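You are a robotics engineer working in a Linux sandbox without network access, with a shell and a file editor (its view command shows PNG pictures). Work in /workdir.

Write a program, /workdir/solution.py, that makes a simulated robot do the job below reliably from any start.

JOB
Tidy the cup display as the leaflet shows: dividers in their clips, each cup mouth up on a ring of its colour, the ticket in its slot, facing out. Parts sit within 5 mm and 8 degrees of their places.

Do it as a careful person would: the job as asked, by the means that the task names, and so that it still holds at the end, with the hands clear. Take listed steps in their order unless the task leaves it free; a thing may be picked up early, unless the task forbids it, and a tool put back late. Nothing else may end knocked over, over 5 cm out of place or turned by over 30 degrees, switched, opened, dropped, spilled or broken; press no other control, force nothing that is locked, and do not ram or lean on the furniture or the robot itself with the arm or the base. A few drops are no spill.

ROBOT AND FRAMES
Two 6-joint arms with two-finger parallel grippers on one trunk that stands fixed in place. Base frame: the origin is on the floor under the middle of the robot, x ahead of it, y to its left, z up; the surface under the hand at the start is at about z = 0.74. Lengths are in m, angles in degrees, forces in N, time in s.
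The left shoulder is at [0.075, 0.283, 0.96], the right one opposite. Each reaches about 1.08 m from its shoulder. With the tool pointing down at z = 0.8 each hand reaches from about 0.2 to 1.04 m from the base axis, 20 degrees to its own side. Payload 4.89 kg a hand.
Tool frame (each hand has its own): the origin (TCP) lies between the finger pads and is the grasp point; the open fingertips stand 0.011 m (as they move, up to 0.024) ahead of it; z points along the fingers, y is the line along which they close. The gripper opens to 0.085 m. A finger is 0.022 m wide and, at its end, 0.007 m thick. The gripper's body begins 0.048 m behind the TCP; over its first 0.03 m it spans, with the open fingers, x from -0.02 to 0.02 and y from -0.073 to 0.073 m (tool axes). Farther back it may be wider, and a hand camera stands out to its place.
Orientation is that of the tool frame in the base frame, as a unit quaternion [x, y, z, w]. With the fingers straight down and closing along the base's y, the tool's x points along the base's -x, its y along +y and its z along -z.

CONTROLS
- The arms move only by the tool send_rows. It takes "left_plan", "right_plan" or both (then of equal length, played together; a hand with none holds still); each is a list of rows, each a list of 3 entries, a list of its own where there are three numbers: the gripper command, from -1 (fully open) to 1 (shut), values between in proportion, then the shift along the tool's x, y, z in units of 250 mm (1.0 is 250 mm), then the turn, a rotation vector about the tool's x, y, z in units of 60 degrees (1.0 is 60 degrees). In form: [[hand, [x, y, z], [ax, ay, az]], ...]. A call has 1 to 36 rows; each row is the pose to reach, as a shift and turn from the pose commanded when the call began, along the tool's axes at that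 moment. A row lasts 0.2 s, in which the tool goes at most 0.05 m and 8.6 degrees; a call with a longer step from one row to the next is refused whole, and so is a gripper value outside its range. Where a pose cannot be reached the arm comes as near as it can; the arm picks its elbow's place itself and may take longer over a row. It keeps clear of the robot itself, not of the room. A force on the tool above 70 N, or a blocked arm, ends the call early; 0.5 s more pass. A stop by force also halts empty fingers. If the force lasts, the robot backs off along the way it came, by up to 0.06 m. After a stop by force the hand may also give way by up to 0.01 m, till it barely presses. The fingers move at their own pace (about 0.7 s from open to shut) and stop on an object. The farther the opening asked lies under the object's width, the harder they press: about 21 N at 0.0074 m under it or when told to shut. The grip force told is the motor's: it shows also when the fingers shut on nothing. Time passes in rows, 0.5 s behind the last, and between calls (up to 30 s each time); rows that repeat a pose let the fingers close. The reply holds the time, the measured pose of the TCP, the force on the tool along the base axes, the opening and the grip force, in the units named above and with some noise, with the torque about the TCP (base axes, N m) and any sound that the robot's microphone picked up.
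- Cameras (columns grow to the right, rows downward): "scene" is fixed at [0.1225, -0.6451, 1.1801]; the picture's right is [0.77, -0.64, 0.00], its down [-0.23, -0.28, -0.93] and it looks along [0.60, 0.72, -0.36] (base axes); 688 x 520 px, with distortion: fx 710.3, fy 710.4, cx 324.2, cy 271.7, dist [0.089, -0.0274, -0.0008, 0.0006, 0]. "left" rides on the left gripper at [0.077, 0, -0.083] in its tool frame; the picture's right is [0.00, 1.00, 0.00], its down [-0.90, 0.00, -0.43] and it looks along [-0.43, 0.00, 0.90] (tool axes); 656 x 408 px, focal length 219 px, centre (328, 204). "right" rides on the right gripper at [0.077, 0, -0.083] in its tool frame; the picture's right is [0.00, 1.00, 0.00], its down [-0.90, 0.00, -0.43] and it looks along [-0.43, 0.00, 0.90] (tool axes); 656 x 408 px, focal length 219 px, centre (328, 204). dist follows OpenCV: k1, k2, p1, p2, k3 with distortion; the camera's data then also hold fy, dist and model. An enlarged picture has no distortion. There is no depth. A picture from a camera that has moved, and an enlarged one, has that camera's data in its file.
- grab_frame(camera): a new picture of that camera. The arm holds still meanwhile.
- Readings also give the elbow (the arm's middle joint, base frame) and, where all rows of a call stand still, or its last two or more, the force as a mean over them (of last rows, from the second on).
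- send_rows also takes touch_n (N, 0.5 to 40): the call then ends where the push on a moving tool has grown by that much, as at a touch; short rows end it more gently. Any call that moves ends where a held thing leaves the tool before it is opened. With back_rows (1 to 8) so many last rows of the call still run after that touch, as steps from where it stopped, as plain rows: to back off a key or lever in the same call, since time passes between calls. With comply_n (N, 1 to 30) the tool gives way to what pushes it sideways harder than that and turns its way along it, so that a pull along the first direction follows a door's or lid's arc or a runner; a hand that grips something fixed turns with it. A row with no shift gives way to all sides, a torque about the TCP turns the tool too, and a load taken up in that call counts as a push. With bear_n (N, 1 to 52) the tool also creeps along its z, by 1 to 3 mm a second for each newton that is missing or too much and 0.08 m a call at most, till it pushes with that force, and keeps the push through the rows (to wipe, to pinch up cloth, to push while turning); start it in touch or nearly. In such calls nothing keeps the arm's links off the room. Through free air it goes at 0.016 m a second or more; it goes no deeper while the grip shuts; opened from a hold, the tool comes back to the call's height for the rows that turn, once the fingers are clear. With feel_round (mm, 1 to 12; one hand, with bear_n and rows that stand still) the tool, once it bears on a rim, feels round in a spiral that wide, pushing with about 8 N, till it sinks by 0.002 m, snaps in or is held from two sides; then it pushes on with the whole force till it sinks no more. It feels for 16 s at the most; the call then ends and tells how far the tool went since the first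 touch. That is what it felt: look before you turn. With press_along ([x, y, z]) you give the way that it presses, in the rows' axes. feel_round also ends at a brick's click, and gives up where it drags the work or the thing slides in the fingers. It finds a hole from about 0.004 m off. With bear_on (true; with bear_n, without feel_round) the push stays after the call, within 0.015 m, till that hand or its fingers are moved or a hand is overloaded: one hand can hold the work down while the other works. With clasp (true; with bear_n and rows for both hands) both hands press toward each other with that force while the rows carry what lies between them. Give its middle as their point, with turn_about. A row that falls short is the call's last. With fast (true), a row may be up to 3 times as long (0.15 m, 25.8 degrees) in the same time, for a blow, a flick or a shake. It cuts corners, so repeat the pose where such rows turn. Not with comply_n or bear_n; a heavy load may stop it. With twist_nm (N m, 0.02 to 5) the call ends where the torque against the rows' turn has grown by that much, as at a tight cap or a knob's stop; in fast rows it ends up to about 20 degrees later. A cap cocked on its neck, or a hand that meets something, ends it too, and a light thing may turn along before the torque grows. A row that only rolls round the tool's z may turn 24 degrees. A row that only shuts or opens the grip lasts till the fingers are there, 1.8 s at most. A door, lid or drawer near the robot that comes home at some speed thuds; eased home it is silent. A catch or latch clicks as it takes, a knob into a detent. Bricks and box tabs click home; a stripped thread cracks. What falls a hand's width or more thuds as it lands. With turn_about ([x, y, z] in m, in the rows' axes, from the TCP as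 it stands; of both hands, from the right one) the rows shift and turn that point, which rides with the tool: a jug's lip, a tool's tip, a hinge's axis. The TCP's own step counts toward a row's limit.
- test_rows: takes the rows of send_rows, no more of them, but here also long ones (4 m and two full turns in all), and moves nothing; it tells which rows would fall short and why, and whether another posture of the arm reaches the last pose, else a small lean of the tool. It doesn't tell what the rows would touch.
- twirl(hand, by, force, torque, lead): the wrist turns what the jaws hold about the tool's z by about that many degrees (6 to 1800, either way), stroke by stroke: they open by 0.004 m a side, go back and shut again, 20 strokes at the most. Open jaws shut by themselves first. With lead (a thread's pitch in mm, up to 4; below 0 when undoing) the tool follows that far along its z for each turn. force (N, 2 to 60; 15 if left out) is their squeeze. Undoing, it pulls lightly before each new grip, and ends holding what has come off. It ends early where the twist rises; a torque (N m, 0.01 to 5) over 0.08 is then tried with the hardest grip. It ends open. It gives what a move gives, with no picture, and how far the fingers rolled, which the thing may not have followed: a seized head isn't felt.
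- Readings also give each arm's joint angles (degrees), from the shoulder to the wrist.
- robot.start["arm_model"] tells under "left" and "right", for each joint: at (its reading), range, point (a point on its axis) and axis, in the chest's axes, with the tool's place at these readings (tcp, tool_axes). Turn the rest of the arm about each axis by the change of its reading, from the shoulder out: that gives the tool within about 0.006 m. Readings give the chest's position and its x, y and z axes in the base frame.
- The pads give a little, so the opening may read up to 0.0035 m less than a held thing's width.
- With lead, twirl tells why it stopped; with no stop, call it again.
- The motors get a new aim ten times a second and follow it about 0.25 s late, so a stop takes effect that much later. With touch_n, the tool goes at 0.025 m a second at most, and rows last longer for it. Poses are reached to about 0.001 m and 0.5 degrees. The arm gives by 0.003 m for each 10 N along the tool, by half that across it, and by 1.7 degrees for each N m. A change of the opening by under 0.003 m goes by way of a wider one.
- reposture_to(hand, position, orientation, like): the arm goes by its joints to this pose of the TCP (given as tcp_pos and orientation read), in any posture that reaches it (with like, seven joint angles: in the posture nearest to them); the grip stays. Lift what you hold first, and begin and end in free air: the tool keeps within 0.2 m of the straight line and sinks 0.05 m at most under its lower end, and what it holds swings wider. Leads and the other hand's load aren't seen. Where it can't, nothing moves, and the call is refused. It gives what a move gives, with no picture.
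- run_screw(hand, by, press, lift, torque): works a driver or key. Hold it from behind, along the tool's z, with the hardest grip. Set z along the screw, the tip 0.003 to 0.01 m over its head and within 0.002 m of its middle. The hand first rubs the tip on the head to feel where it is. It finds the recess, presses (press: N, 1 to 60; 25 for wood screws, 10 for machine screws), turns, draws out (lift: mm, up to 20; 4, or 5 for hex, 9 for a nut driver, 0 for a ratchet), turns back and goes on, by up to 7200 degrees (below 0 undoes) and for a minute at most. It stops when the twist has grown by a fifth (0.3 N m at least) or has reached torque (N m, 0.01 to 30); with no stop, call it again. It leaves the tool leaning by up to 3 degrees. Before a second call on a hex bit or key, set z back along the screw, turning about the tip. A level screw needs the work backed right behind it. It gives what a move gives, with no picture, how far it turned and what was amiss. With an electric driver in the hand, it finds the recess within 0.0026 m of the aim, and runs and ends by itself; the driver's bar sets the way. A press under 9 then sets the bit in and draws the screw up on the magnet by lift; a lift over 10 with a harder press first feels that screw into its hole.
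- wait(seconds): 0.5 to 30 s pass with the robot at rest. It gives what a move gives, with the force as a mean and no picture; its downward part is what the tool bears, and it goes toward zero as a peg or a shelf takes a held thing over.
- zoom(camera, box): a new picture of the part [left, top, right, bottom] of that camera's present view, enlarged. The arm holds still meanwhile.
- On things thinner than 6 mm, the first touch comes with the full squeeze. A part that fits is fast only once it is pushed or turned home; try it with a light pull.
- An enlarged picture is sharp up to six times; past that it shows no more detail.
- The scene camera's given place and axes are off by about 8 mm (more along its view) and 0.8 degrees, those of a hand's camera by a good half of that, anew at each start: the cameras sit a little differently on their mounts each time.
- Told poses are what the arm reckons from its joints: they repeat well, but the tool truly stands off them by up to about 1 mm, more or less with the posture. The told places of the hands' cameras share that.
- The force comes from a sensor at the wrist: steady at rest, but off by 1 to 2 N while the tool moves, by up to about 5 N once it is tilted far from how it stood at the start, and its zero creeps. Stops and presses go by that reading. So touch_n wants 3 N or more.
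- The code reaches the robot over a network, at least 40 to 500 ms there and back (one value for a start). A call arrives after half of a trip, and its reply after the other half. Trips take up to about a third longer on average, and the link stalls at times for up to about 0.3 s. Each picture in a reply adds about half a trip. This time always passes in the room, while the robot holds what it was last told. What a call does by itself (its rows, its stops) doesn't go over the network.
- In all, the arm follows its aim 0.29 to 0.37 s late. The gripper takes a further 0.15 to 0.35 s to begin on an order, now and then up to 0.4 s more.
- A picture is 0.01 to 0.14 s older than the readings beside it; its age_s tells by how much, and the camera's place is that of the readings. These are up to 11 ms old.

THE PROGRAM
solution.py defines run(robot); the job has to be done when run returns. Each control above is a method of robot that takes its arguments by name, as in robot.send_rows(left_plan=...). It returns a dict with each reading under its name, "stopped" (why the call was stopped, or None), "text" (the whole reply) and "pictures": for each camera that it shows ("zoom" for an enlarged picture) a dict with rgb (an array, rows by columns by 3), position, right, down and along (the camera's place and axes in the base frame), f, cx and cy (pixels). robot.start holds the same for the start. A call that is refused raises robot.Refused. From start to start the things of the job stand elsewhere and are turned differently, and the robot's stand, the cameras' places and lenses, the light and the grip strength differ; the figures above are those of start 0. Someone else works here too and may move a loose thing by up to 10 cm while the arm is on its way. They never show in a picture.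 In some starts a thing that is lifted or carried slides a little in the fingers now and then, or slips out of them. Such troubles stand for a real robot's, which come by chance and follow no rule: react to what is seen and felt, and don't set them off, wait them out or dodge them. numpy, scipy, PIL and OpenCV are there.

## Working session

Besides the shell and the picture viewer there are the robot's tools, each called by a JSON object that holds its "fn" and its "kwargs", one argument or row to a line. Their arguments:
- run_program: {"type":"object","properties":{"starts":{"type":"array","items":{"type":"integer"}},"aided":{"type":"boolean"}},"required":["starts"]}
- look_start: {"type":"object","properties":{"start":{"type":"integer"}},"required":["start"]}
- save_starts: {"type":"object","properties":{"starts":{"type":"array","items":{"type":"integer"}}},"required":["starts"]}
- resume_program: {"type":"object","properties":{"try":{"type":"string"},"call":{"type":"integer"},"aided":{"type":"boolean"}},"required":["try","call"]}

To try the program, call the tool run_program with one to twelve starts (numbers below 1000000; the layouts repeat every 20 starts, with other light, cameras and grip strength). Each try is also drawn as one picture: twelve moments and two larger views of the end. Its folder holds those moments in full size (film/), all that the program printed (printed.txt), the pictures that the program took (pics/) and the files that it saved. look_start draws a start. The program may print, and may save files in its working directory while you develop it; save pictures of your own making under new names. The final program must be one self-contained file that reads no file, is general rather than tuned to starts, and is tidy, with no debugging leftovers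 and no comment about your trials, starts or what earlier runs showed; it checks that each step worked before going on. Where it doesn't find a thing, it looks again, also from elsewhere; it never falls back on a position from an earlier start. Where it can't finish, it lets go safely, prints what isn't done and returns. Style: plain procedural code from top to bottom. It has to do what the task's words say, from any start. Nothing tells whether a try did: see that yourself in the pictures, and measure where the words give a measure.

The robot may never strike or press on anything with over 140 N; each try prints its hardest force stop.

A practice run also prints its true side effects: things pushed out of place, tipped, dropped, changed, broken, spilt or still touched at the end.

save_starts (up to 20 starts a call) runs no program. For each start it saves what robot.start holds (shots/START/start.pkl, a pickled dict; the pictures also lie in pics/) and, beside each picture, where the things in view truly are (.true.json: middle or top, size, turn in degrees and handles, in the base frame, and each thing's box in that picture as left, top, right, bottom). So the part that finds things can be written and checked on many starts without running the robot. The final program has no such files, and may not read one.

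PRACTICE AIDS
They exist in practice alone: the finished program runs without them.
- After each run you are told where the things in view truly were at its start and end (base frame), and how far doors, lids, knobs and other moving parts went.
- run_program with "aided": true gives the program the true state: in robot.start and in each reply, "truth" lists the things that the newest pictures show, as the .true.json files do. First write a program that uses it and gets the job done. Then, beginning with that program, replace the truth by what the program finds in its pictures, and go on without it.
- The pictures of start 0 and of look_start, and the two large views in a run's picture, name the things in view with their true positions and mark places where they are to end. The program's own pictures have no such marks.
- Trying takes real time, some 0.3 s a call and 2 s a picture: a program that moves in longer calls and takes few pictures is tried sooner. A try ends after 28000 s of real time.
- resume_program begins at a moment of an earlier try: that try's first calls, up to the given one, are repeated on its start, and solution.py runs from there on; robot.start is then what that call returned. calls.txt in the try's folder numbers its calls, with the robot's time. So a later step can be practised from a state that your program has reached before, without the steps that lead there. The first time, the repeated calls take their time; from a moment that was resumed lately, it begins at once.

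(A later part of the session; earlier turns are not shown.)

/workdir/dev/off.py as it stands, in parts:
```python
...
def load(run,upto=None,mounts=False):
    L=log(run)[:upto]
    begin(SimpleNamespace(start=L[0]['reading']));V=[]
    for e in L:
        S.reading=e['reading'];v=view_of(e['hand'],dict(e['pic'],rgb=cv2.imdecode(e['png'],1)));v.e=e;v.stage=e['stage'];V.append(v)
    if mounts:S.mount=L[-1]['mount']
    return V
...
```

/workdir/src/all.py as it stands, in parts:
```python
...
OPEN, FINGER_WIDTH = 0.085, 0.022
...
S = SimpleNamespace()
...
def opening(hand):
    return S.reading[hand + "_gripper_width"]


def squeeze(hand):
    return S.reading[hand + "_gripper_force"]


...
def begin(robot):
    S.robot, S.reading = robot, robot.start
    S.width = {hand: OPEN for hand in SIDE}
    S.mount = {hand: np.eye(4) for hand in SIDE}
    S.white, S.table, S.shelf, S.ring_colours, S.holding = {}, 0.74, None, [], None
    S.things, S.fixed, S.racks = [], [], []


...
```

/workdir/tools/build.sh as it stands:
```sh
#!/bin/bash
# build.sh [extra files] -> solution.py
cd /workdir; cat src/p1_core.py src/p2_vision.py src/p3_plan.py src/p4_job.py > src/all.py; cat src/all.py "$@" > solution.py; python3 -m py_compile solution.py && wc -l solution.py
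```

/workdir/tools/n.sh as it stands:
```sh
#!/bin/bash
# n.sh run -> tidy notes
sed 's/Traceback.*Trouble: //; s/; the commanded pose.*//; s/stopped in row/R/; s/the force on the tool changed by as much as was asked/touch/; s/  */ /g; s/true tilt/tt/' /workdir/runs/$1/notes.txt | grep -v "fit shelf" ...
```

```bash
cd /workdir; tools/n.sh 013_start4 170 | grep -v STOCK | grep -n "orange" | head -8;  tools/n.sh 013_start4 170 | grep -v STOCK | awk '/TAKE orange/{c++} c>=1' | head -70 | cut -c1-175
```

```text
52:[c143 v57 t291] == TAKE orange cup right lean 6 final True goal [ 0.813 -0.016 0.783] tilt 0 score -0.1 at [545.3 130.4 770.8] tilt 0.0 | err [-0.7 0.4 -0.2] tt 0 yaw -88
126:[c246 v86 t461] == TAKE orange cup left lean 67 final False goal [0.625 0.286 0.771] tilt 0 score -9.0 at [810.9 167. 764.3] tilt 83.0 | err [-1.1 0. -0.7] tt 83 yaw -18.
130:[c253 v88 t473] TROUBLE the orange cup has left the fingers | 
132:[c277 v98 t519] == TAKE orange cup left lean 67 final False goal [0.625 0.286 0.771] tilt 0 score -9.3 at [812.5 167.4 764.3] tilt 83.0 | err [-0.5 0.4 -0.7] tt 83 yaw -1
137:[c285 v100 t544] TROUBLE the orange cup has left the fingers | 
139:[c309 v110 t589] == TAKE orange cup left lean 67 final False goal [0.625 0.286 0.771] tilt 0 score -9.1 at [812. 167.1 764.3] tilt 83.0 | err [-1. 0.1 -0.7] tt 83 yaw -18
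144:[c317 v112 t612] TROUBLE the orange cup has left the fingers | 
146:[c341 v122 t658] == TAKE orange cup left lean 67 final False goal [0.625 0.286 0.771] tilt 0 score -8.8 at [811.7 166.5 764.3] tilt 83.0 | err [-0.3 0.5 -0.7] tt 83 yaw -
[c143 v57 t291] == TAKE orange cup right lean 6 final True goal [ 0.813 -0.016 0.783] tilt 0 score -0.1 at [545.3 130.4 770.8] tilt 0.0 | err [-0.7 0.4 -0.2] tt 0 yaw -88
[c145 v58 t296] fit cup seen 0.91/64 moved [-0.5 -0.2 0. ] 0.0
[c149 v58 t302] gripped 0.0044 40.7
[c150 v59 t302] fit cup seen 0.95/41 moved [-0.9 -1.4 3.1] 0.7
[c150 v59 t302] held 0.0044 40.7 at [543.8 128.7 793.5] tilt 0.6 | err [-3.2 -0.3 1.5] tt 1 yaw -89.0
[c153 v60 t308] fit cup seen 0.93/41 moved [-0. -0. 0.2] 0.3
[c153 v60 t308] held 0.0044 40.8 at [813.6 -15.7 860.2] tilt 0.3 | err [-2.4 0.3 2.2] tt 1 yaw -102.0
[c155 v61 t310] fit cup seen 0.83/41 moved [ 0.1 0.1 -0.1] 0.0
[c155 v61 t310] held 0.0044 40.5 at [813. -16.3 794.4] tilt 0.3 | err [-3. -0.3 2.4] tt 2 yaw -103.0
[c157 v61 t312] !! R 1 (right hand): touch
[c157 v61 t314] letgo 0.0044 40.6 [ 0.7 -0.3 0. ] [0.5 0.7 3.2]
[c160 v62 t317] fit cup seen 0.78/63 moved [1.8 0.3 0. ] 0.0
[c160 v62 t317] done at [815.1 -16. 782.8] tilt 0.0 | err [-0.9 -0. -0.2] tt 0 yaw -103.0 [1.8 0.3 0. ]
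[c160 v62 t317] == TAKE green cup left lean 60 final False goal [0.6 0.286 0.771] tilt 0 score -6.8 at [875.9 262.7 764.3] tilt 83.0 | err [-1.1 0.7 -0.7] tt 83 yaw -80.0
[c163 v63 t330] fit cup seen 0.76/66 moved [-0.4 -0.2 0. ] 0.1
[c167 v63 t337] gripped 0.048 1.8
[c168 v64 t337] fit cup seen 0.95/22 moved [-1.8 -0.3 2.6] 0.1
[c168 v64 t337] held 0.048 1.8 at [875.3 262.7 783.4] tilt 83.0 | err [-2.7 -0.3 -0.6] tt 83 yaw -80.0
[c171 v65 t341] fit cup seen 1.00/20 moved [-1.3 0.7 -2.2] 1.9
[c171 v65 t341] held 0.048 2.4 at [601.1 286.3 804.7] tilt 0.3 | err [ 0.1 -0.7 1.7] tt 0 yaw -121.0
[c173 v66 t343] fit cup seen 1.00/20 moved [-1.2 0.7 -2.2] 1.8
[c173 v66 t343] held 0.048 2.3 at [600.3 286.4 782.8] tilt 0.2 | err [-0.7 -0.6 1.8] tt 1 yaw -121.0
[c175 v66 t345] !! R 1 (left hand): the held thing left the tool
[c175 v66 t346] letgo 0.048 0.6 [-0.6 0.9 0. ] [-0.1 -0.5 -0. ]
[c178 v67 t350] fit cup seen 0.93/30 moved [-0.8 0.6 0. ] 0.0
[c178 v67 t350] done at [599.5 286.8 770.8] tilt 0.0 | err [-0.5 0.8 -0.2] tt 0 yaw -121.0 [-0.8 0.6 0. ]
[c178 v67 t350] == TAKE green cup right lean 6 final True goal [0.745 0.049 0.783] tilt 0 score -0.0 at [599.5 286.8 770.8] tilt 0.0 | err [-0.5 0.8 -0.2] tt 0 yaw -121.0
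[c181 v68 t361] fit cup seen 0.81/63 moved [-0.5 -0.7 0. ] 0.0
[c185 v68 t368] gripped 0.0044 40.2
[c186 v69 t368] fit cup seen 0.93/41 moved [-1.6 -1.8 3.6] 1.7
[c186 v69 t368] held 0.0044 40.2 at [597.5 284.1 793.2] tilt 1.8 | err [-1.5 -1.9 2.2] tt 1 yaw -117.0
[c189 v70 t374] fit cup seen 0.90/41 moved [ 0.4 0.2 -0.7] 0.1
[c189 v70 t374] held 0.0044 40.3 at [745.8 49.5 890. ] tilt 0.4 | err [-1.2 -1.5 2. ] tt 1 yaw -135.0
[c191 v71 t376] fit cup seen 0.92/36 moved [-0.5 -0.3 1. ] 0.1
[c191 v71 t376] held 0.0044 40.2 at [744.1 49.6 796.2] tilt 0.4 | err [-1.9 -1.4 3.2] tt 2 yaw -136.0
[c193 v71 t378] !! R 1 (right hand): touch
[c193 v71 t379] letgo 0.0044 40.0 [0.7 0.5 0.8] [0.2 0.4 4.1]
[c196 v72 t382] fit cup seen 0.68/63 moved [0.8 1.5 0. ] 0.0
[c196 v72 t382] done at [745.5 50.7 782.8] tilt 0.0 | err [-1.5 0.7 -0.2] tt 0 yaw -135.0 [0.8 1.5 0. ]
[c196 v72 t382] == TAKE blue cup left lean 67 final False goal [0.725 0.286 0.764] tilt 83 score -14.2 at [737.6 287.3 764.3] tilt 83.0 | err [-1.4 0.3 -0.7] tt 83 yaw -1
[c199 v73 t395] fit cup seen 0.72/36 moved [ 0.3 -0.4 0. ] 0.2
[c203 v73 t402] gripped 0.0476 1.8
[c204 v74 t402] fit cup seen 0.79/19 moved [-0. 0.3 -1.3] 2.3
[c204 v74 t402] held 0.0476 1.8 at [737.6 287. 783.5] tilt 83.0 | err [-0.4 1. -0.5] tt 83 yaw -170.0
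[c207 v75 t406] fit cup seen 0.78/18 moved [ 0. 0. -0.1] 2.6
[c207 v75 t406] held 0.0476 2.2 at [725.5 286.1 782.8] tilt 82.9 | err [-0.5 0.1 -0.2] tt 83 yaw 120.0
[c209 v75 t409] letgo 0.0476 2.0 [0.2 0.7 0.6] [ 0.4 -0.1 0.6]
[c212 v76 t412] fit cup seen 0.72/36 moved [ 0.4 -0.1 0. ] 0.0
[c212 v76 t412] done at [725.7 286.1 764.3] tilt 83.0 | err [-0.3 0.1 -0.7] tt 83 yaw 120.0 [ 0.4 -0.1 0. ]
[c212 v76 t412] == TAKE blue cup left lean 53 final False goal [0.725 0.286 0.771] tilt 0 score -5.7 at [725.7 286.1 764.3] tilt 83.0 | err [-0.3 0.1 -0.7] tt 83 yaw 120.
[c214 v77 t416] fit cup seen 0.72/36 moved [-0.3 0. 0. ] 0.2
[c218 v77 t423] gripped 0.048 2.6
[c219 v78 t423] fit cup seen 0.71/21 moved [-0.6 -0.3 0.5] 1.8
[c219 v78 t423] held 0.048 2.6 at [725.8 286.5 784. ] tilt 82.9 | err [ 0.8 1.5 -0. ] tt 83 yaw 120.0
[c222 v79 t427] fit cup seen 0.72/18 moved [-0.2 -0.1 -0.7] 1.9
[c222 v79 t427] held 0.048 2.6 at [725. 285.7 819.3] tilt 0.2 | err [-1. -0.3 0.3] tt 0 yaw 120.0
[c224 v80 t429] fit cup seen 0.72/18 moved [-0.1 -0. -0.9] 1.1
[c224 v80 t429] held 0.048 2.4 at [725.4 286.5 783.1] tilt 0.2 | err [-0.6 0.5 0.1] tt 0 yaw 121.0
[c226 v80 t432] letgo 0.048 2.1 [-2.5 -0.8 2.1] [-0.4 -0.3 0.6]
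[c229 v81 t435] fit cup seen 0.83/36 moved [-0.5 -0.1 0. ] 0.0
[c229 v81 t435] done at [724.9 286. 770.8] tilt 0.0 | err [-1.1 0. -0.2] tt 0 yaw 121.0 [-0.5 -0.1 0. ]
[c229 v81 t435] == TAKE blue cup left lean 6 final True goal [ 0.748 -0.085 0.783] tilt 0 score -0.0 at [724.9 286. 770.8] tilt 0.0 | err [-1.1 0. -0.2] tt 0 yaw 121.0
[c231 v82 t439] fit cup seen 0.78/63 moved [0.5 0.1 0. ] 0.0
[c235 v82 t446] gripped 0.0048 40.2
[c236 v83 t446] fit cup seen 0.88/43 moved [-2.5 0.4 4.4] 1.7
[c236 v83 t446] held 0.0048 40.2 at [722.7 286.8 794.5] tilt 1.7 | err [-3.3 1.8 3.5] tt 1 yaw 119.0
[c239 v84 t452] fit cup seen 0.78/41 moved [-0.3 0.4 2.1] 0.8
[c239 v84 t452] held 0.0048 40.2 at [746.5 -84.4 864.1] tilt 1.0 | err [-1.5 3.6 5.1] tt 2 yaw 90.0
[c241 v85 t455] fit cup seen 0.81/36 moved [-0.1 -0. -0.5] 0.3
[c241 v85 t455] held 0.0048 40.5 at [747.6 -84.2 794.8] tilt 0.5 | err [-1.4 3.8 4.8] tt 3 yaw 91.0
```

View /workdir/runs/013_start3/film.png

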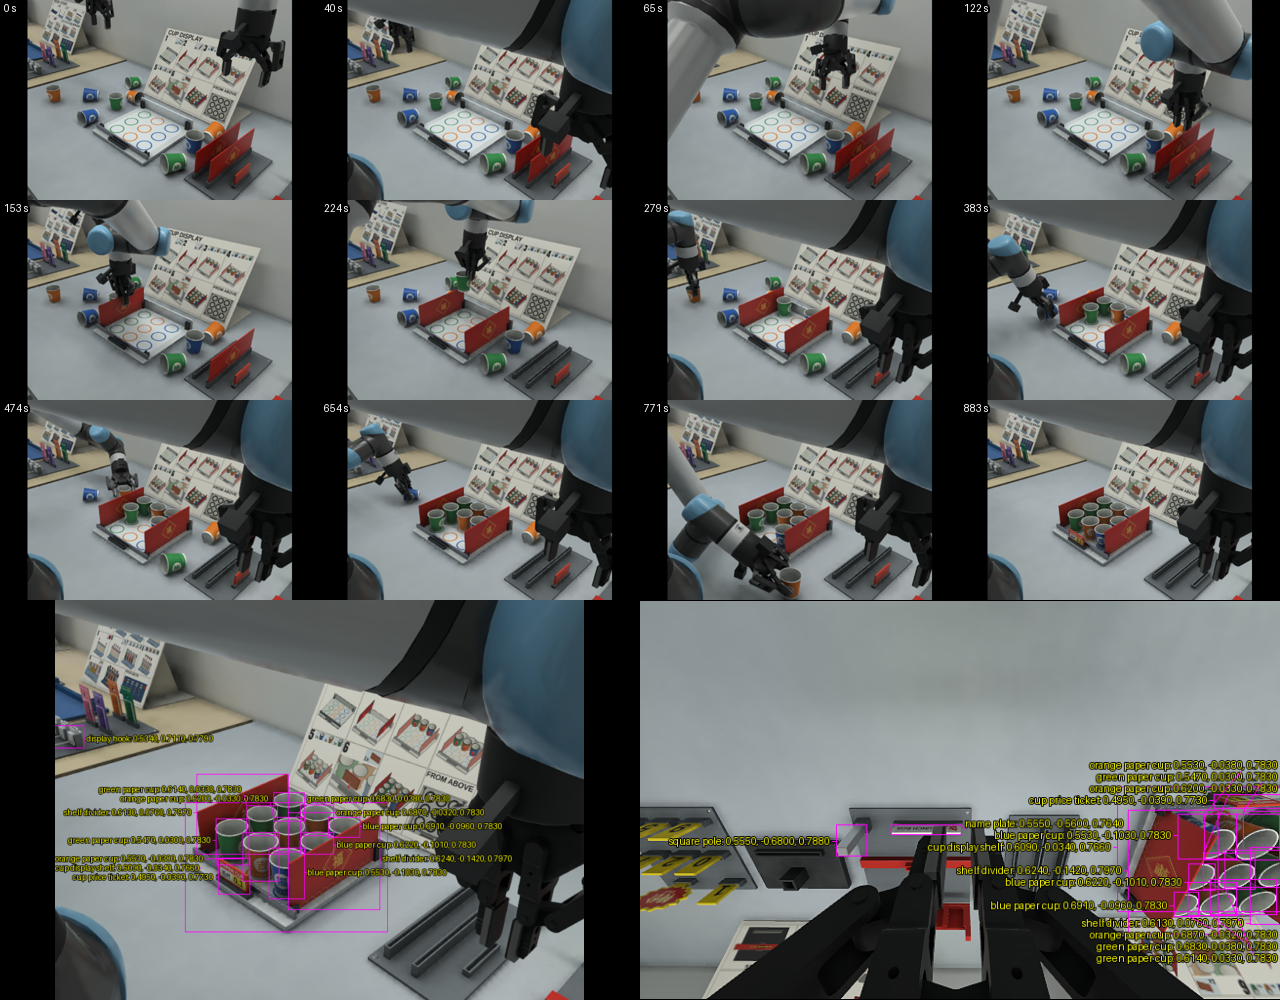

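```bash
cd /workdir; sed -n '355,380p' runs/013_start3/calls.txt | cut -c1-200; python3 - <<'E'
import json,glob
t=json.load(open(glob.glob('shots/3/pics/*scene*.true.json')[0]))
for x in (t['things'] if isinstance(t,dict) else t): print({k:v for k,v in x.items() if k!='box'})
E
```

```text
355 751.8 s grab_frame
356 753.3 s send_rows
357 756.3 s send_rows
358 758.4 s send_rows
359 759.8 s send_rows
360 760.2 s grab_frame
361 761.7 s send_rows
362 765.7 s send_rows
363 766.1 s grab_frame
364 768.3 s send_rows
365 768.7 s grab_frame
366 770.6 s send_rows
367 772.3 s send_rows
368 774.3 s send_rows
369 776.1 s send_rows
370 776.6 s grab_frame
371 780.1 s send_rows
372 780.5 s grab_frame
373 782.1 s send_rows
374 785.2 s send_rows
375 787.2 s send_rows
376 788.7 s send_rows
377 789.1 s grab_frame
378 790.7 s send_rows
379 794.7 s send_rows
380 795.1 s grab_frame
{'name': 'cup display shelf', 'centre': [0.609, -0.034, 0.766], 'size': [0.25, 0.242, 0.052], 'yaw': -87.0, 'tilt': 0, 'foot_top_z': [0.74, 0.792]}
{'name': 'shelf divider', 'centre': [0.665, -0.3, 0.791], 'size': [0.21, 0.003, 0.09], 'yaw': 0.0, 'tilt': 0, 'foot_top_z': [0.746, 0.836]}
{'name': 'shelf divider', 'centre': [0.665, -0.345, 0.791], 'size': [0.21, 0.003, 0.09], 'yaw': 0.0, 'tilt': 0, 'foot_top_z': [0.746, 0.836]}
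{'name': 'cup price ticket', 'centre': [0.645, -0.39, 0.767], 'size': [0.07, 0.004, 0.042], 'yaw': -180.0, 'tilt': 0, 'foot_top_z': [0.746, 0.788]}
{'name': 'blue paper cup', 'centre': [0.512, 0.151, 0.765], 'size': [0.057, 0.057, 0.063], 'yaw': -87.0, 'tilt': 83, 'foot_top_z': [0.733, 0.796]}
{'name': 'orange paper cup', 'centre': [0.496, 0.389, 0.771], 'size': [0.057, 0.057, 0.063], 'yaw': 15.0, 'tilt': 0, 'foot_top_z': [0.74, 0.803]}
{'name': 'green paper cup', 'centre': [0.642, 0.16, 0.771], 'size': [0.057, 0.057, 0.063], 'yaw': -52.0, 'tilt': 0, 'foot_top_z': [0.74, 0.803]}
{'name': 'blue paper cup', 'centre': [0.614, 0.297, 0.765], 'size': [0.057, 0.057, 0.063], 'yaw': -129.0, 'tilt': 83, 'foot_top_z': [0.733, 0.796]}
{'name': 'orange paper cup', 'centre': [0.735, 0.16, 0.765], 'size': [0.057, 0.057, 0.063], 'yaw': 2.0, 'tilt': 83, 'foot_top_z': [0.733, 0.796]}
{'name': 'green paper cup', 'centre': [0.829, 0.275, 0.765], 'size': [0.057, 0.057, 0.063], 'yaw': -100.0, 'tilt': 83, 'foot_top_z': [0.733, 0.796]}
{'name': 'green paper cup', 'centre': [0.552, -0.231, 0.765], 'size': [0.057, 0.057, 0.063], 'yaw': -112.0, 'tilt': 83, 'foot_top_z': [0.733, 0.796]}
{'name': 'blue paper cup', 'centre': [0.657, -0.22, 0.771], 'size': [0.057, 0.057, 0.063], 'yaw': -20.0, 'tilt': 0, 'foot_top_z': [0.74, 0.803]}
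{'name': 'orange paper cup', 'centre': [0.753, -0.221, 0.765], 'size': [0.057, 0.057, 0.063], 'yaw': 93.0, 'tilt': 83, 'foot_top_z': [0.733, 0.796]}
{'name': 'figure cassette', 'centre': [0.74, -0.59, 0.796], 'size': [0.217, 0.025, 0.099], 'yaw': -90.0, 'tilt': 0, 'foot_top_z': [0.747, 0.846]}
{'name': 'name plate', 'centre': [0.555, -0.56, 0.764], 'size': [0.12, 0.004, 0.036], 'yaw': -90.0, 'tilt': 0, 'foot_top_z': [0.746, 0.782]}
{'name': 'top rail', 'centre': [0.645, -0.59, 0.758], 'size': [0.224, 0.02, 0.024], 'yaw': -90.0, 'tilt': 0, 'foot_top_z': [0.746, 0.77]}
```

```bash
cd /workdir; cat > solution.py <<'E'
def run(robot):
    print({k: v for k, v in robot.start.items() if 'gripper' in k or k == 'time'})
E
tools/n.sh 013_start3 170 | grep -v STOCK | awk '/c336 v112 t704\] == TAKE/{c=1} c' | head -42; cat dev/run_grip2.py | head -60
```

```text
[c336 v112 t704] == TAKE orange cup right lean 60 final False goal [ 0.432 -0.26 0.765] tilt 83 score -14.9 at [ 752.6 -221.4 765.2] tilt 83.0 | err [-0.4 -0.4 0.2] tt 83
[c339 v113 t717] fit cup seen 0.81/36 moved [ 0.1 -0. 0. ] 0.1
[c343 v113 t725] gripped 0.048 1.8
[c344 v114 t725] fit cup seen 0.81/26 moved [-0.5 -0. -0.1] 0.2
[c344 v114 t725] held 0.048 1.8 at [ 752.4 -221.6 784.9] tilt 83.0 | err [ 0.4 -0.6 0.9] tt 83 yaw 93.0
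[c347 v115 t731] fit cup seen 0.89/18 moved [-0.1 -0. 0. ] 2.0
[c347 v115 t731] held 0.048 1.3 at [ 432.5 -260.3 783. ] tilt 82.9 | err [ 0.5 -0.3 1. ] tt 83 yaw 90.0
[c349 v115 t735] letgo 0.048 2.8 [-0.2 -1.4 2.4] [ 0.1 0.4 -0.6]
[c352 v116 t739] fit cup seen 0.81/36 moved [-0.4 0.3 0. ] 0.4
[c352 v116 t739] done at [ 432. -260. 765.2] tilt 83.0 | err [-0. -0. 0.2] tt 83 yaw 90.0 [-0.4 0.3 0. ]
[c352 v116 t739] == TAKE orange cup left lean 53 final False goal [ 0.432 -0.26 0.772] tilt 0 score -5.5 at [ 432. -260. 765.2] tilt 83.0 | err [-0. -0. 0.2] tt 83 yaw 90
[c355 v117 t751] fit cup seen 0.78/36 moved [0.3 0.6 0. ] 0.2
[c359 v117 t760] gripped 0.0464 3.2
[c360 v118 t760] fit cup seen 0.78/23 moved [-0.5 0. 0. ] 1.4
[c360 v118 t760] held 0.0464 3.2 at [ 432.1 -258.9 784.9] tilt 83.0 | err [1.1 1.1 0.9] tt 83 yaw 90.0
[c363 v119 t766] fit cup seen 0.75/16 moved [-0.5 1. 0.3] 4.0
[c363 v119 t766] held 0.0464 2.9 at [ 431.6 -261. 804.8] tilt 0.5 | err [-0.4 1. 0.8] tt 1 yaw 31.0
[c365 v120 t768] fit cup seen 0.75/16 moved [-0.5 0.9 0.4] 4.7
[c365 v120 t768] held 0.0464 3.3 at [ 432.8 -260.1 783.9] tilt 0.3 | err [-0.2 0.9 0.9] tt 0 yaw 31.0
[c367 v120 t772] letgo 0.0464 2.8 [0. 1.8 4.2] [-0.5 -0.5 0.2]
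[c370 v121 t776] fit cup seen 0.86/36 moved [-0.2 -0.2 0. ] 0.0
[c370 v121 t776] done at [ 432.3 -260.6 771.7] tilt 0.0 | err [0.3 1.4 0.7] tt 0 yaw 31.0 [-0.2 -0.2 0. ]
[c370 v121 t776] == TAKE orange cup left lean 6 final True goal [ 0.551 -0.037 0.784] tilt 0 score -0.1 at [ 432.3 -260.6 771.7] tilt 0.0 | err [0.3 1.4 0.7] tt 0 yaw 31.
[c372 v122 t780] fit cup seen 0.86/64 moved [ 0. -1. 0.] 0.0
[c376 v122 t789] gripped 0.0044 37.9
[c377 v123 t789] fit cup seen 0.83/42 moved [-0.8 2.1 4.3] 1.0
[c377 v123 t789] held 0.0044 37.9 at [ 431.5 -259.7 795.4] tilt 1.1 | err [-1.5 2.3 4.4] tt 1 yaw 32.0
[c380 v124 t795] fit cup seen 0.79/42 moved [ 0. -0.1 0.1] 0.4
[c380 v124 t795] held 0.0044 37.8 at [551.5 -36.9 877.6] tilt 0.2 | err [-2.5 1.1 4.6] tt 1 yaw 54.0
[c382 v125 t798] fit cup seen 0.74/42 moved [-0.3 0.3 0.6] 0.2
[c382 v125 t798] held 0.0044 38.1 at [551.2 -37.2 796. ] tilt 0.3 | err [-2.8 0.8 5. ] tt 2 yaw 55.0
[c384 v125 t801] !! R 1 (left hand): touch
[c384 v125 t802] letgo 0.0044 37.2 [-0.7 1.1 1.4] [ 0.2 -0.6 5.2]
[c387 v126 t806] fit cup seen 0.75/63 moved [ 2.6 -1. 0. ] 0.0
[c387 v126 t806] done at [553.4 -37.9 783.7] tilt 0.0 | err [0.4 0.1 0.7] tt 0 yaw 55.0 [ 2.6 -1. 0. ]
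[c392 v128 t822] fit ticket seen 1.00/80 moved [-0.5 0.2 -0.3] 1.0
[c392 v128 t822] == TAKE ticket right lean 0 final 1 goal [ 0.496 -0.039 0.773] tilt 0 score -5.3 at [ 645.1 -389.8 766.1] tilt 1.6 | err [ 0.1 0.2 -0.9] tt 0 yaw -180.0
[c394 v129 t827] fit ticket seen 1.00/58 moved [-0. -0.5 0. ] 0.2
[c398 v129 t836] gripped 0.004 36.8
[c403 v131 t847] fit ticket seen 0.97/92 moved [-0. 0.5 1.8] 1.0
[c403 v131 t847] held 0.004 36.3 at [496.5 -38.3 822.1] tilt 1.1 | err [-0.5 -0.3 1.1] tt 0 yaw -87.0
[c406 v133 t850] fit ticket seen 1.00/56 moved [ 0. -0.7 -1.2] 1.2
def rows_to(hand, widths, wiggle=0):
    rows = [[float(1 - 2 * w / OPEN), [0, 0, wiggle / 0.25], [0, 0, 0]] for i, w in enumerate(widths)]
    t0 = S.reading['time']
    S.reading = S.robot.send_rows(**{hand + "_plan": rows}); S.width[hand] = widths[-1]
    return state(hand)
def state(hand):
    tx = S.reading['text']
    return f"{opening(hand)*1000:.1f}/{squeeze(hand):.1f}" + ('L' if 'left the tool' in tx else '') + ('CRACK' if 'crack' in tx else '')
def run(robot):
    try:
        begin(Spy(robot))
        S.fixed = [solid_box(np.eye(4), [0.2, -2, 0], [2, 2, S.table + 0.07])]
        ts = {tuple(t['centre']): t for t in TRUTH['last'] if 'paper cup' in t['name'] and t['tilt'] < 5}
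        cups = sorted(ts, key=lambda c: -c[1])
        hand = 'left'; park('right')
        # side grasps on the leftmost cup
        c = cups[0]; S.width[hand] = 0.067
        for lean, unders in ((60, (0.003, 0.0045, 0.0055, 0.0065)),):
            grip = cup_grips([-lean])[0]
            opts = shift([c[0], c[1], 0.7718]) @ about('z', np.arange(0, 360, 15)) @ grip.pose
            ok = reaches(hand, opts, 8) & reaches(hand, raised(opts, 0.1), 8)
            others = [solid_box(shift(t['centre']), [-.04] * 3, [.04] * 3) for t in TRUTH['last'] if 'paper cup' in t['name'] and tuple(t['centre']) != c]
            pick = opts[(clearance(robot_balls(hand, opts, 0.067), others) + ok).argmax()]
            travel(hand, raised(pick, 0.08)); move(hand, pick, step=0.02)
            for u in unders:
                out = []
                for k in range(10):
                    out.append(rows_to(hand, [grip.shut + 0.0065 - u] * 2))
                    if k == 0: look(hand)
                    rows_to(hand, [0.064] * 2)
                print('side', u, round(grip.shut + 0.0065 - u, 4), ' '.join(out))
            move(hand, raised(pick, 0.15))
        # burst on the second
        c = cups[1]; grip = cup_grips([0])[0]; S.width[hand] = 0.064
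        pick = shift([c[0], c[1], 0.7718]) @ grip.pose
        travel(hand, raised(pick, 0.08)); move(hand, pick, step=0.02)
        for k in range(5):
            rows_to(hand, [0.085] * 2)
            out = [rows_to(hand, [0.051], 0.0006 * (-1) ** k)]
            S.stage = f'burst{k}'
            for i in range(12):
                r = S.robot.grab_frame(camera=hand); LOG.append(dict(png=cv2.imencode('.png', r['pictures'][hand]['rgb'][130:300, 240:420])[1], stage=S.stage, text=r['text'], time=r.get('time'), age=r['pictures'][hand].get('age_s')))
            for i in range(3):
                S.reading = S.robot.wait(seconds=0.5); out.append(state(hand))
            print('burst', ' '.join(out))
        S.stage = ''
        rows_to(hand, [0.064] * 2); move(hand, raised(pick, 0.08))
        # pinch on the same cup
        look(hand); c = min((t['centre'] for t in TRUTH['last'] if 'paper cup' in t['name']), key=lambda p: length(np.array(p) - c))
        S.width[hand] = 0.016
        pick = shift([c[0], c[1] + cup_radius(0.022) - 0.0008, 0.7718 + 0.022]) @ about('x', -5.7) @ TOOL_DOWN @ shift((0.006 - finger_tip(0.002)) * UP)
        move(hand, raised(pick, 0.05)); set_fingers(hand, 0.016); move(hand, pick, touch_n=5)
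        for k in range(4):
            out = [rows_to(hand, [0.0] * 2)]
            follow(hand, [raised(pick, 0.04)], step=0.02); out.append(state(hand)); look(hand)
            out.append(str([(t['centre'], t['tilt']) for t in TRUTH['last'] if 'paper cup' in t['name'] and length(np.array(t['centre']) - c) < 0.06]))
            follow(hand, [pick], step=0.01); out.append(state(hand)); out.append(rows_to(hand, [0.016] * 2))
            print('pinch', c, ' '.join(out))
        move(hand, raised(pick, 0.1))
    except Exception:
```

{"fn": "resume_program", "kwargs": {
  "try": "013_start3",
  "call": 358
}}

```text
start 3: the program ran to its end; ended at 759 s after 0 calls; force stops 0; side effects: rows orange broken; rows orange is still touched; picture: runs/014_start3/film.png
truly, at the start (base frame, m): cup display shelf middle [0.609, -0.034, 0.766], turned -87.0 degrees; shelf divider middle [0.665, -0.3, 0.791], turned 0.0 degrees; shelf divider middle [0.665, -0.345, 0.791], turned 0.0 degrees; cup price ticket middle [0.645, -0.39, 0.767], turned -180.0 degrees; blue paper cup middle [0.512, 0.151, 0.765], turned -87.0 degrees; orange paper cup middle [0.496, 0.389, 0.771], turned 15.0 degrees; green paper cup middle [0.642, 0.16, 0.771], turned -52.0 degrees; blue paper cup middle [0.614, 0.297, 0.765], turned -129.0 degrees; orange paper cup middle [0.735, 0.16, 0.765], turned 2.0 degrees; green paper cup middle [0.829, 0.275, 0.765], turned -100.0 degrees; green paper cup middle [0.552, -0.231, 0.765], turned -112.0 degrees; blue paper cup middle [0.657, -0.22, 0.771], turned -20.0 degrees; orange paper cup middle [0.753, -0.221, 0.765], turned 93.0 degrees; figure cassette middle [0.74, -0.59, 0.796], turned -90.0 degrees; name plate middle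 [0.555, -0.56, 0.764], turned -90.0 degrees; top rail middle [0.645, -0.59, 0.758], turned -90.0 degrees
truly, at the end (base frame, m): cup display shelf middle [0.609, -0.034, 0.766], turned -87.0 degrees; shelf divider middle [0.613, 0.076, 0.797], turned 3.0 degrees; shelf divider middle [0.624, -0.142, 0.797], turned 3.0 degrees; cup price ticket middle [0.645, -0.39, 0.767], turned -180.0 degrees; blue paper cup middle [0.622, -0.101, 0.783], turned -118.0 degrees; orange paper cup middle [0.687, -0.032, 0.783], turned -24.0 degrees; green paper cup middle [0.683, 0.038, 0.783], turned -71.0 degrees; blue paper cup middle [0.553, -0.103, 0.783], turned -156.0 degrees; orange paper cup middle [0.62, -0.033, 0.783], turned -53.0 degrees; green paper cup middle [0.614, 0.033, 0.783], turned 152.0 degrees; green paper cup middle [0.547, 0.03, 0.783], turned -70.0 degrees; blue paper cup middle [0.691, -0.096, 0.783], turned -9.0 degrees; orange paper cup middle [0.431, -0.26, 0.765], turned 90.0 degrees; name plate middle [0.555, -0.56, 0.764], turned -90.0 degrees; square pole middle [0.555, -0.68, 0.788], turned -90.0 degrees; top rail middle [0.645, -0.59, 0.758], turned -90.0 degrees
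{'time': 758.4, 'left_gripper_width': 0.0468, 'left_gripper_force': 2.6, 'right_gripper_width': 0.0668, 'right_gripper_force': 0.1}
```

```bash
cd /workdir; cat > solution.py <<'E'
def run(robot):
    print({k: v for k, v in robot.start.items() if 'gripper' in k or k == 'time'})
    print(robot.start['text'][:1500])
E
cat runs/014_start3/printed.txt
```

```text
{'time': 758.4, 'left_gripper_width': 0.0468, 'left_gripper_force': 2.6, 'right_gripper_width': 0.0668, 'right_gripper_force': 0.1}
```

{"fn": "resume_program", "kwargs": {
  "try": "013_start3",
  "call": 357
}}

```text
start 3: the program ran to its end; ended at 757 s after 0 calls; force stops 0; side effects: rows orange broken; picture: runs/015_start3/film.png
truly, at the start (base frame, m): cup display shelf middle [0.609, -0.034, 0.766], turned -87.0 degrees; shelf divider middle [0.665, -0.3, 0.791], turned 0.0 degrees; shelf divider middle [0.665, -0.345, 0.791], turned 0.0 degrees; cup price ticket middle [0.645, -0.39, 0.767], turned -180.0 degrees; blue paper cup middle [0.512, 0.151, 0.765], turned -87.0 degrees; orange paper cup middle [0.496, 0.389, 0.771], turned 15.0 degrees; green paper cup middle [0.642, 0.16, 0.771], turned -52.0 degrees; blue paper cup middle [0.614, 0.297, 0.765], turned -129.0 degrees; orange paper cup middle [0.735, 0.16, 0.765], turned 2.0 degrees; green paper cup middle [0.829, 0.275, 0.765], turned -100.0 degrees; green paper cup middle [0.552, -0.231, 0.765], turned -112.0 degrees; blue paper cup middle [0.657, -0.22, 0.771], turned -20.0 degrees; orange paper cup middle [0.753, -0.221, 0.765], turned 93.0 degrees; figure cassette middle [0.74, -0.59, 0.796], turned -90.0 degrees; name plate middle [0.555, -0.56, 0.764], turned -90.0 degrees; top rail middle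 [0.645, -0.59, 0.758], turned -90.0 degrees
truly, at the end (base frame, m): cup display shelf middle [0.609, -0.034, 0.766], turned -87.0 degrees; shelf divider middle [0.613, 0.076, 0.797], turned 3.0 degrees; shelf divider middle [0.624, -0.142, 0.797], turned 3.0 degrees; cup price ticket middle [0.645, -0.39, 0.767], turned -180.0 degrees; blue paper cup middle [0.622, -0.101, 0.783], turned -118.0 degrees; orange paper cup middle [0.687, -0.032, 0.783], turned -24.0 degrees; green paper cup middle [0.683, 0.038, 0.783], turned -71.0 degrees; blue paper cup middle [0.553, -0.103, 0.783], turned -156.0 degrees; orange paper cup middle [0.62, -0.033, 0.783], turned -53.0 degrees; green paper cup middle [0.614, 0.033, 0.783], turned 152.0 degrees; green paper cup middle [0.547, 0.03, 0.783], turned -70.0 degrees; blue paper cup middle [0.691, -0.096, 0.783], turned -9.0 degrees; orange paper cup middle [0.432, -0.26, 0.765], turned 90.0 degrees; name plate middle [0.555, -0.56, 0.764], turned -90.0 degrees; square pole middle [0.555, -0.68, 0.788], turned -90.0 degrees; top rail middle [0.645, -0.59, 0.758], turned -90.0 degrees
{'time': 756.3, 'left_gripper_width': 0.0676, 'left_gripper_force': 0.1, 'right_gripper_width': 0.0668, 'right_gripper_force': 0.1}
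time: 756.3
left_tcp_pos: [0.4378, -0.26, 0.7718]
left_orientation: [0.0, 0.966, 0.002, -0.258]
left_wrist_force: [-1.5, 0.7, -1.1]
left_wrist_torque: [-0.09, -0.11, 0.03]
left_gripper_width: 0.0676
left_gripper_force: 0.1
left_joint angles: [44.6, 61.9, 0.0, 49.1, 88.6, 69.6, 40.5]
left_elbow: [0.3221, 0.152, 1.1598]
right_tcp_pos: [0.4212, -0.4995, 1.0104]
right_orientation: [-0.003, 1.0, -0.002, -0.002]
right_wrist_force: [0.4, -0.3, 0.4]
right_wrist_torque: [0.04, 0.05, 0.0]
right_gripper_width: 0.0668
right_gripper_force: 0.1
right_joint angles: [-33.5, -17.8, 0.0, 124.4, 106.5, 90.3, -33.8]
right_elbow: [-0.0449, -0.3421, 1.365]
left joints allow a turn about the tool's z of: [210.0, -130.0]
chest position: [0.0001, 0.0002, 0.9602]
chest axes: [[1.0, 0.0, 0.0], [0.0, 1.0, 0.0], [0.0, 0.0, 1.0]]
```

{"fn": "resume_program", "kwargs": {
  "try": "013_start3",
  "call": 214
}}

```text
start 3: the program ran to its end; ended at 460 s after 0 calls; force stops 0; side effects: rows orange broken; rows orange is still touched; picture: runs/016_start3/film.png
truly, at the start (base frame, m): cup display shelf middle [0.609, -0.034, 0.766], turned -87.0 degrees; shelf divider middle [0.665, -0.3, 0.791], turned 0.0 degrees; shelf divider middle [0.665, -0.345, 0.791], turned 0.0 degrees; cup price ticket middle [0.645, -0.39, 0.767], turned -180.0 degrees; blue paper cup middle [0.512, 0.151, 0.765], turned -87.0 degrees; orange paper cup middle [0.496, 0.389, 0.771], turned 15.0 degrees; green paper cup middle [0.642, 0.16, 0.771], turned -52.0 degrees; blue paper cup middle [0.614, 0.297, 0.765], turned -129.0 degrees; orange paper cup middle [0.735, 0.16, 0.765], turned 2.0 degrees; green paper cup middle [0.829, 0.275, 0.765], turned -100.0 degrees; green paper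 cup middle [0.552, -0.231, 0.765], turned -112.0 degrees; blue paper cup middle [0.657, -0.22, 0.771], turned -20.0 degrees; orange paper cup middle [0.753, -0.221, 0.765], turned 93.0 degrees; figure cassette middle [0.74, -0.59, 0.796], turned -90.0 degrees; name plate middle [0.555, -0.56, 0.764], turned -90.0 degrees; top rail middle [0.645, -0.59, 0.758], turned -90.0 degrees
truly, at the end (base frame, m): cup display shelf middle [0.609, -0.034, 0.766], turned -87.0 degrees; shelf divider middle [0.613, 0.076, 0.797], turned 3.0 degrees; shelf divider middle [0.624, -0.142, 0.797], turned 3.0 degrees; cup price ticket middle [0.645, -0.39, 0.767], turned -180.0 degrees; blue paper cup middle [0.622, -0.101, 0.783], turned -118.0 degrees; orange paper cup middle [0.687, -0.032, 0.783], turned -24.0 degrees; green paper cup middle [0.683, 0.038, 0.783], turned -71.0 degrees; blue paper cup middle [0.614, 0.297, 0.765], turned -129.0 degrees; orange paper cup middle [0.735, 0.161, 0.785], turned 2.0 degrees; green paper cup middle [0.614, 0.033, 0.783], turned 152.0 degrees; green paper cup middle [0.552, -0.231, 0.765], turned -112.0 degrees; blue paper cup middle [0.691, -0.096, 0.783], turned -9.0 degrees; orange paper cup middle [0.753, -0.221, 0.765], turned 93.0 degrees; cup display leaflet middle [0.914, -0.016, 0.873], turned -89.0 degrees; name plate middle [0.555, -0.56, 0.764], turned -90.0 degrees; square pole middle [0.555, -0.68, 0.788], turned -90.0 degrees
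{'time': 459.3, 'left_gripper_width': 0.048, 'left_gripper_force': 1.4, 'right_gripper_width': 0.02, 'right_gripper_force': 0.1}
time: 459.3
left_tcp_pos: [0.7355, 0.1545, 0.7933]
left_orientation: [0.704, -0.682, -0.141, -0.139]
left_wrist_force: [-1.3, -0.6, -0.8]
left_wrist_torque: [0.14, -0.14, -0.09]
left_gripper_width: 0.048
left_gripper_force: 1.4
left_joint angles: [17.9, 49.5, 0.0, 72.2, 113.8, 111.4, 111.3]
left_elbow: [0.3651, 0.314, 1.2358]
right_tcp_pos: [0.4195, -0.4999, 1.0117]
right_orientation: [0.002, 1.0, -0.001, -0.001]
right_wrist_force: [0.2, 0.1, 1.0]
right_wrist_torque: [-0.01, 0.03, 0.01]
right_gripper_width: 0.02
right_gripper_force: 0.1
right_joint angles: [-33.8, -18.2, 0.0, 124.5, 106.3, 90.1, -33.6]
right_elbow: [-0.0469, -0.3401, 1.364]
left joints allow a turn about the tool's z of: [280.0, -60.0]
chest position: [0.0001, 0.0002, 0.9602]
chest axes: [[1.0, 0.0, 0.0], [0.0, 1.0, 0.0], [0.0, 0.0, 1.0]]
```

```bash
cd /workdir; sed -n '208,216p' runs/013_start3/calls.txt
```

```text
208 444.6 s send_rows
209 449.9 s send_rows
210 450.2 s grab_frame
211 451.8 s send_rows
212 454.9 s send_rows
213 457.7 s send_rows
214 459.3 s send_rows
215 459.9 s grab_frame
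216 461.4 s send_rows
```

{"fn": "resume_program", "kwargs": {
  "try": "013_start3",
  "call": 212
}}

```text
start 3: the program ran to its end; ended at 455 s after 0 calls; force stops 0; side effects: none; picture: runs/017_start3/film.png
truly, at the start (base frame, m): cup display shelf middle [0.609, -0.034, 0.766], turned -87.0 degrees; shelf divider middle [0.665, -0.3, 0.791], turned 0.0 degrees; shelf divider middle [0.665, -0.345, 0.791], turned 0.0 degrees; cup price ticket middle [0.645, -0.39, 0.767], turned -180.0 degrees; blue paper cup middle [0.512, 0.151, 0.765], turned -87.0 degrees; orange paper cup middle [0.496, 0.389, 0.771], turned 15.0 degrees; green paper cup middle [0.642, 0.16, 0.771], turned -52.0 degrees; blue paper cup middle [0.614, 0.297, 0.765], turned -129.0 degrees; orange paper cup middle [0.735, 0.16, 0.765], turned 2.0 degrees; green paper cup middle [0.829, 0.275, 0.765], turned -100.0 degrees; green paper cup middle [0.552, -0.231, 0.765], turned -112.0 degrees; blue paper cup middle [0.657, -0.22, 0.771], turned -20.0 degrees; orange paper cup middle [0.753, -0.221, 0.765], turned 93.0 degrees; figure cassette middle [0.74, -0.59, 0.796], turned -90.0 degrees; name plate middle [0.555, -0.56, 0.764], turned -90.0 degrees; top rail middle [0.645, -0.59, 0.758], turned -90.0 degrees
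truly, at the end (base frame, m): cup display shelf middle [0.609, -0.034, 0.766], turned -87.0 degrees; shelf divider middle [0.613, 0.076, 0.797], turned 3.0 degrees; shelf divider middle [0.624, -0.142, 0.797], turned 3.0 degrees; cup price ticket middle [0.645, -0.39, 0.767], turned -180.0 degrees; blue paper cup middle [0.622, -0.101, 0.783], turned -118.0 degrees; orange paper cup middle [0.687, -0.032, 0.783], turned -24.0 degrees; green paper cup middle [0.683, 0.038, 0.783], turned -71.0 degrees; blue paper cup middle [0.614, 0.297, 0.765], turned -129.0 degrees; orange paper cup middle [0.735, 0.16, 0.765], turned 2.0 degrees; green paper cup middle [0.614, 0.033, 0.783], turned 152.0 degrees; green paper cup middle [0.552, -0.231, 0.765], turned -112.0 degrees; blue paper cup middle [0.691, -0.096, 0.783], turned -9.0 degrees; orange paper cup middle [0.753, -0.221, 0.765], turned 93.0 degrees; cup display leaflet middle [0.914, -0.016, 0.873], turned -89.0 degrees; name plate middle [0.555, -0.56, 0.764], turned -90.0 degrees; square pole middle [0.555, -0.68, 0.788], turned -90.0 degrees
{'time': 454.9, 'left_gripper_width': 0.0676, 'left_gripper_force': 0.1, 'right_gripper_width': 0.02, 'right_gripper_force': 0.1}
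time: 454.9
left_tcp_pos: [0.7354, 0.1549, 0.7731]
left_orientation: [0.704, -0.681, -0.142, -0.139]
left_wrist_force: [-1.7, -0.3, 0.2]
left_wrist_torque: [0.05, -0.21, -0.1]
left_gripper_width: 0.0676
left_gripper_force: 0.1
left_joint angles: [17.9, 51.0, 0.0, 72.7, 115.7, 111.5, 111.3]
left_elbow: [0.3721, 0.312, 1.2268]
right_tcp_pos: [0.4195, -0.4999, 1.0117]
right_orientation: [0.002, 1.0, -0.001, -0.001]
right_wrist_force: [-0.3, -0.3, 0.3]
right_wrist_torque: [0.03, -0.03, 0.01]
right_gripper_width: 0.02
right_gripper_force: 0.1
right_joint angles: [-33.8, -18.2, 0.0, 124.5, 106.3, 90.1, -33.6]
right_elbow: [-0.0469, -0.3401, 1.364]
left joints allow a turn about the tool's z of: [280.0, -60.0]
chest position: [0.0001, 0.0002, 0.9602]
chest axes: [[1.0, 0.0, 0.0], [0.0, 1.0, 0.0], [0.0, 0.0, 1.0]]
```

```bash
cd /workdir; tools/n.sh 013_start3 170 | grep -v STOCK | awk '/c120 v47 t265\] == TAKE/{c=1} c' | head -14;  tools/n.sh 013_start3 170 | grep -v STOCK | awk '/c207 v72 t437\] == TAKE/{c=1} c' | head -8
```

```text
[c120 v47 t265] == TAKE orange cup left lean 6 final True goal [ 0.685 -0.03 0.784] tilt 0 score -0.0 at [496.4 389.6 771.7] tilt 0.0 | err [0.4 0.6 0.7] tt 0 yaw 15.0
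[c123 v48 t274] fit cup seen 0.86/63 moved [-0.3 -0.1 0. ] 0.0
[c127 v48 t282] gripped 0.0048 37.9
[c128 v49 t282] fit cup seen 0.95/41 moved [-2. 0.1 4. ] 1.2
[c128 v49 t282] held 0.0048 37.9 at [494.1 389.2 794.7] tilt 1.2 | err [-1.9 -0.8 3.7] tt 1 yaw 16.0
[c131 v50 t290] fit cup seen 0.93/41 moved [ 0.2 -0.1 -0.8] 0.0
[c131 v50 t290] held 0.0048 37.6 at [686.9 -29.8 875.6] tilt 0.1 | err [-1.1 0.2 3.6] tt 1 yaw -23.0
[c133 v51 t294] fit cup seen 0.90/41 moved [-0.1 0.2 0. ] 0.4
[c133 v51 t294] held 0.0048 38.1 at [684.1 -30.1 795.8] tilt 0.3 | err [-1.9 0.9 3.8] tt 1 yaw -23.0
[c135 v51 t296] !! R 1 (left hand): touch
[c135 v51 t298] letgo 0.0048 37.4 [ 0.4 -0.1 1. ] [ 0.3 -0.4 3.2]
[c138 v52 t302] fit cup seen 0.73/63 moved [ 1.7 -0.7 0. ] 0.0
[c138 v52 t302] done at [686.4 -31.1 783.7] tilt 0.0 | err [-0.6 0.9 0.7] tt 0 yaw -24.0 [ 1.7 -0.7 0. ]
[c138 v52 t302] == TAKE green cup left lean 53 final False goal [0.807 0.315 0.772] tilt 0 score -6.4 at [828.3 274.6 765.2] tilt 83.0 | err [-0.7 -0.4 0.2] tt 83 yaw -10
[c207 v72 t437] == TAKE orange cup left lean 60 final False goal [0.707 0.19 0.772] tilt 0 score -6.0 at [735.3 159.4 765.2] tilt 83.0 | err [ 0.3 -0.6 0.2] tt 83 yaw 2.0
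[c210 v73 t450] fit cup seen 0.71/66 moved [-0.1 0.1 0. ] 0.0
[c213 v73 t455] !! R 2 (left hand): the held thing left the tool
[c214 v73 t459] gripped 0.048 0.4
[c215 v74 t459] fit cup seen 0.91/22 moved [ 0.1 -2.3 2.9] 0.2
[c215 v74 t459] held 0.048 0.4 at [735.1 159.6 785.1] tilt 83.0 | err [ 0.1 -1.4 1.1] tt 83 yaw 2.0
[c218 v75 t465] fit cup seen 1.00/20 moved [-1. -1.7 -2. ] 3.4
[c218 v75 t465] held 0.048 1.2 at [707.6 189.3 805.1] tilt 0.1 | err [-0.4 0.3 1.1] tt 0 yaw -30.0
```

```bash
cd /workdir; cat > dev/run_soft.py <<'E'
def rows_to(hand, widths):
    rows = [[float(1 - 2 * w / OPEN), [0, 0, 0], [0, 0, 0]] for w in widths]
    S.reading = S.robot.send_rows(**{hand + "_plan": rows}); S.width[hand] = widths[-1]
    return state(hand)
def state(hand):
    tx = S.reading['text']
    return f"{opening(hand)*1000:.1f}/{squeeze(hand):.1f}" + ('L' if 'left the tool' in tx else '') + ('CRACK' if 'crack' in tx else '') + ('H' if 'heard' in tx else '')
def run(robot):
    begin(robot); hand = 'left'
    t0 = time.time()
    for w in (0.054, 0.053, 0.052, 0.051, 0.0505, 0.050, 0.0495):
        out = []
        for k in range(8):
            a = rows_to(hand, [w] * 2)
            S.reading = robot.wait(seconds=0.5)
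            out.append(a + '>' + state(hand))
            rows_to(hand, [0.060] * 2)
        print(w, ' '.join(out))
    print(time.time() - t0)
E
tools/build.sh dev/wrap.py dev/run_soft.py
```

```text
1487 solution.py
```

{"fn": "resume_program", "kwargs": {
  "try": "013_start3",
  "call": 212
}}

```text
start 3: the program ran to its end; ended at 743 s after 168 calls; force stops 0; side effects: rows orange broken; picture: runs/018_start3/film.png
truly, at the start (base frame, m): cup display shelf middle [0.609, -0.034, 0.766], turned -87.0 degrees; shelf divider middle [0.665, -0.3, 0.791], turned 0.0 degrees; shelf divider middle [0.665, -0.345, 0.791], turned 0.0 degrees; cup price ticket middle [0.645, -0.39, 0.767], turned -180.0 degrees; blue paper cup middle [0.512, 0.151, 0.765], turned -87.0 degrees; orange paper cup middle [0.496, 0.389, 0.771], turned 15.0 degrees; green paper cup middle [0.642, 0.16, 0.771], turned -52.0 degrees; blue paper cup middle [0.614, 0.297, 0.765], turned -129.0 degrees; orange paper cup middle [0.735, 0.16, 0.765], turned 2.0 degrees; green paper cup middle [0.829, 0.275, 0.765], turned -100.0 degrees; green paper cup middle [0.552, -0.231, 0.765], turned -112.0 degrees; blue paper cup middle [0.657, -0.22, 0.771], turned -20.0 degrees; orange paper cup middle [0.753, -0.221, 0.765], turned 93.0 degrees; figure cassette middle [0.74, -0.59, 0.796], turned -90.0 degrees; name plate middle [0.555, -0.56, 0.764], turned -90.0 degrees; top rail middle [0.645, -0.59, 0.758], turned -90.0 degrees
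truly, at the end (base frame, m): cup display shelf middle [0.609, -0.034, 0.766], turned -87.0 degrees; shelf divider middle [0.613, 0.076, 0.797], turned 3.0 degrees; shelf divider middle [0.624, -0.142, 0.797], turned 3.0 degrees; cup price ticket middle [0.645, -0.39, 0.767], turned -180.0 degrees; blue paper cup middle [0.622, -0.101, 0.783], turned -118.0 degrees; orange paper cup middle [0.687, -0.032, 0.783], turned -24.0 degrees; green paper cup middle [0.683, 0.038, 0.783], turned -71.0 degrees; blue paper cup middle [0.614, 0.297, 0.765], turned -129.0 degrees; orange paper cup middle [0.733, 0.18, 0.765], turned 4.0 degrees; green paper cup middle [0.614, 0.033, 0.783], turned 152.0 degrees; green paper cup middle [0.552, -0.231, 0.765], turned -112.0 degrees; blue paper cup middle [0.691, -0.096, 0.783], turned -9.0 degrees; orange paper cup middle [0.753, -0.221, 0.765], turned 93.0 degrees; cup display leaflet middle [0.914, -0.016, 0.873], turned -89.0 degrees; name plate middle [0.555, -0.56, 0.764], turned -90.0 degrees; square pole middle [0.555, -0.68, 0.788], turned -90.0 degrees
0.054 54.3/0.1>54.3/0.1 54.3/0.1>54.3/0.0 54.3/0.1>54.3/0.1 54.3/0.1>54.3/0.1 54.3/0.1>54.3/0.0 54.3/0.0>54.3/0.0 54.3/0.0>54.3/0.0 54.3/0.0>54.3/0.2
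0.053 53.6/0.0>53.6/0.1 53.6/0.1>53.6/0.0 53.6/0.1>53.6/0.1 53.6/0.0>53.6/0.1 53.6/0.0>53.6/0.1 53.6/0.1>53.6/0.1 53.6/0.0>53.6/0.0 53.6/0.0>53.6/0.1
0.052 52.0/1.1>52.0/1.2 52.4/0.5>52.4/1.0 52.4/0.8>52.4/0.8 52.8/1.1>52.8/0.9 52.0/1.2>52.0/0.9 52.4/0.2>52.4/0.5 52.4/0.7>52.4/0.5 50.4/1.1>50.8/1.0
0.051 50.4/0.4>50.4/1.4 51.2/6.4>50.1/1.5 51.2/1.4>51.2/1.2 50.4/1.5>50.4/1.5 50.4/1.5>50.4/1.5 52.4/0.1L>51.6/0.9 49.7/0.8>49.7/0.7 50.8/0.5>50.8/1.1
0.0505 49.1/1.4>49.1/1.2 50.4/1.4>50.4/0.3 50.8/0.6>50.8/1.3 49.7/1.5>49.7/1.3 50.8/0.8>50.8/0.6 50.1/1.2>50.1/1.2 50.4/1.3>50.4/1.0 50.4/0.8>50.4/1.4
0.05 49.1/2.1>49.1/1.8 50.4/0.8>50.4/1.3 49.7/1.2>49.7/1.9 49.1/1.6>49.1/1.8 50.4/1.1>50.4/1.1 49.1/1.6>49.1/1.4 49.7/1.5>49.7/2.1 48.8/2.0>48.8/2.5
0.0495 50.1/1.5>50.1/1.3 48.8/1.9>48.8/1.9 49.1/2.3>49.1/1.9 50.1/0.8LCRACKH>50.1/0.6 48.8/1.2>48.8/1.3 50.1/1.0>50.1/0.8 48.8/0.9>48.8/0.9 48.4/1.2>48.8/1.7
312.40369844436646
```

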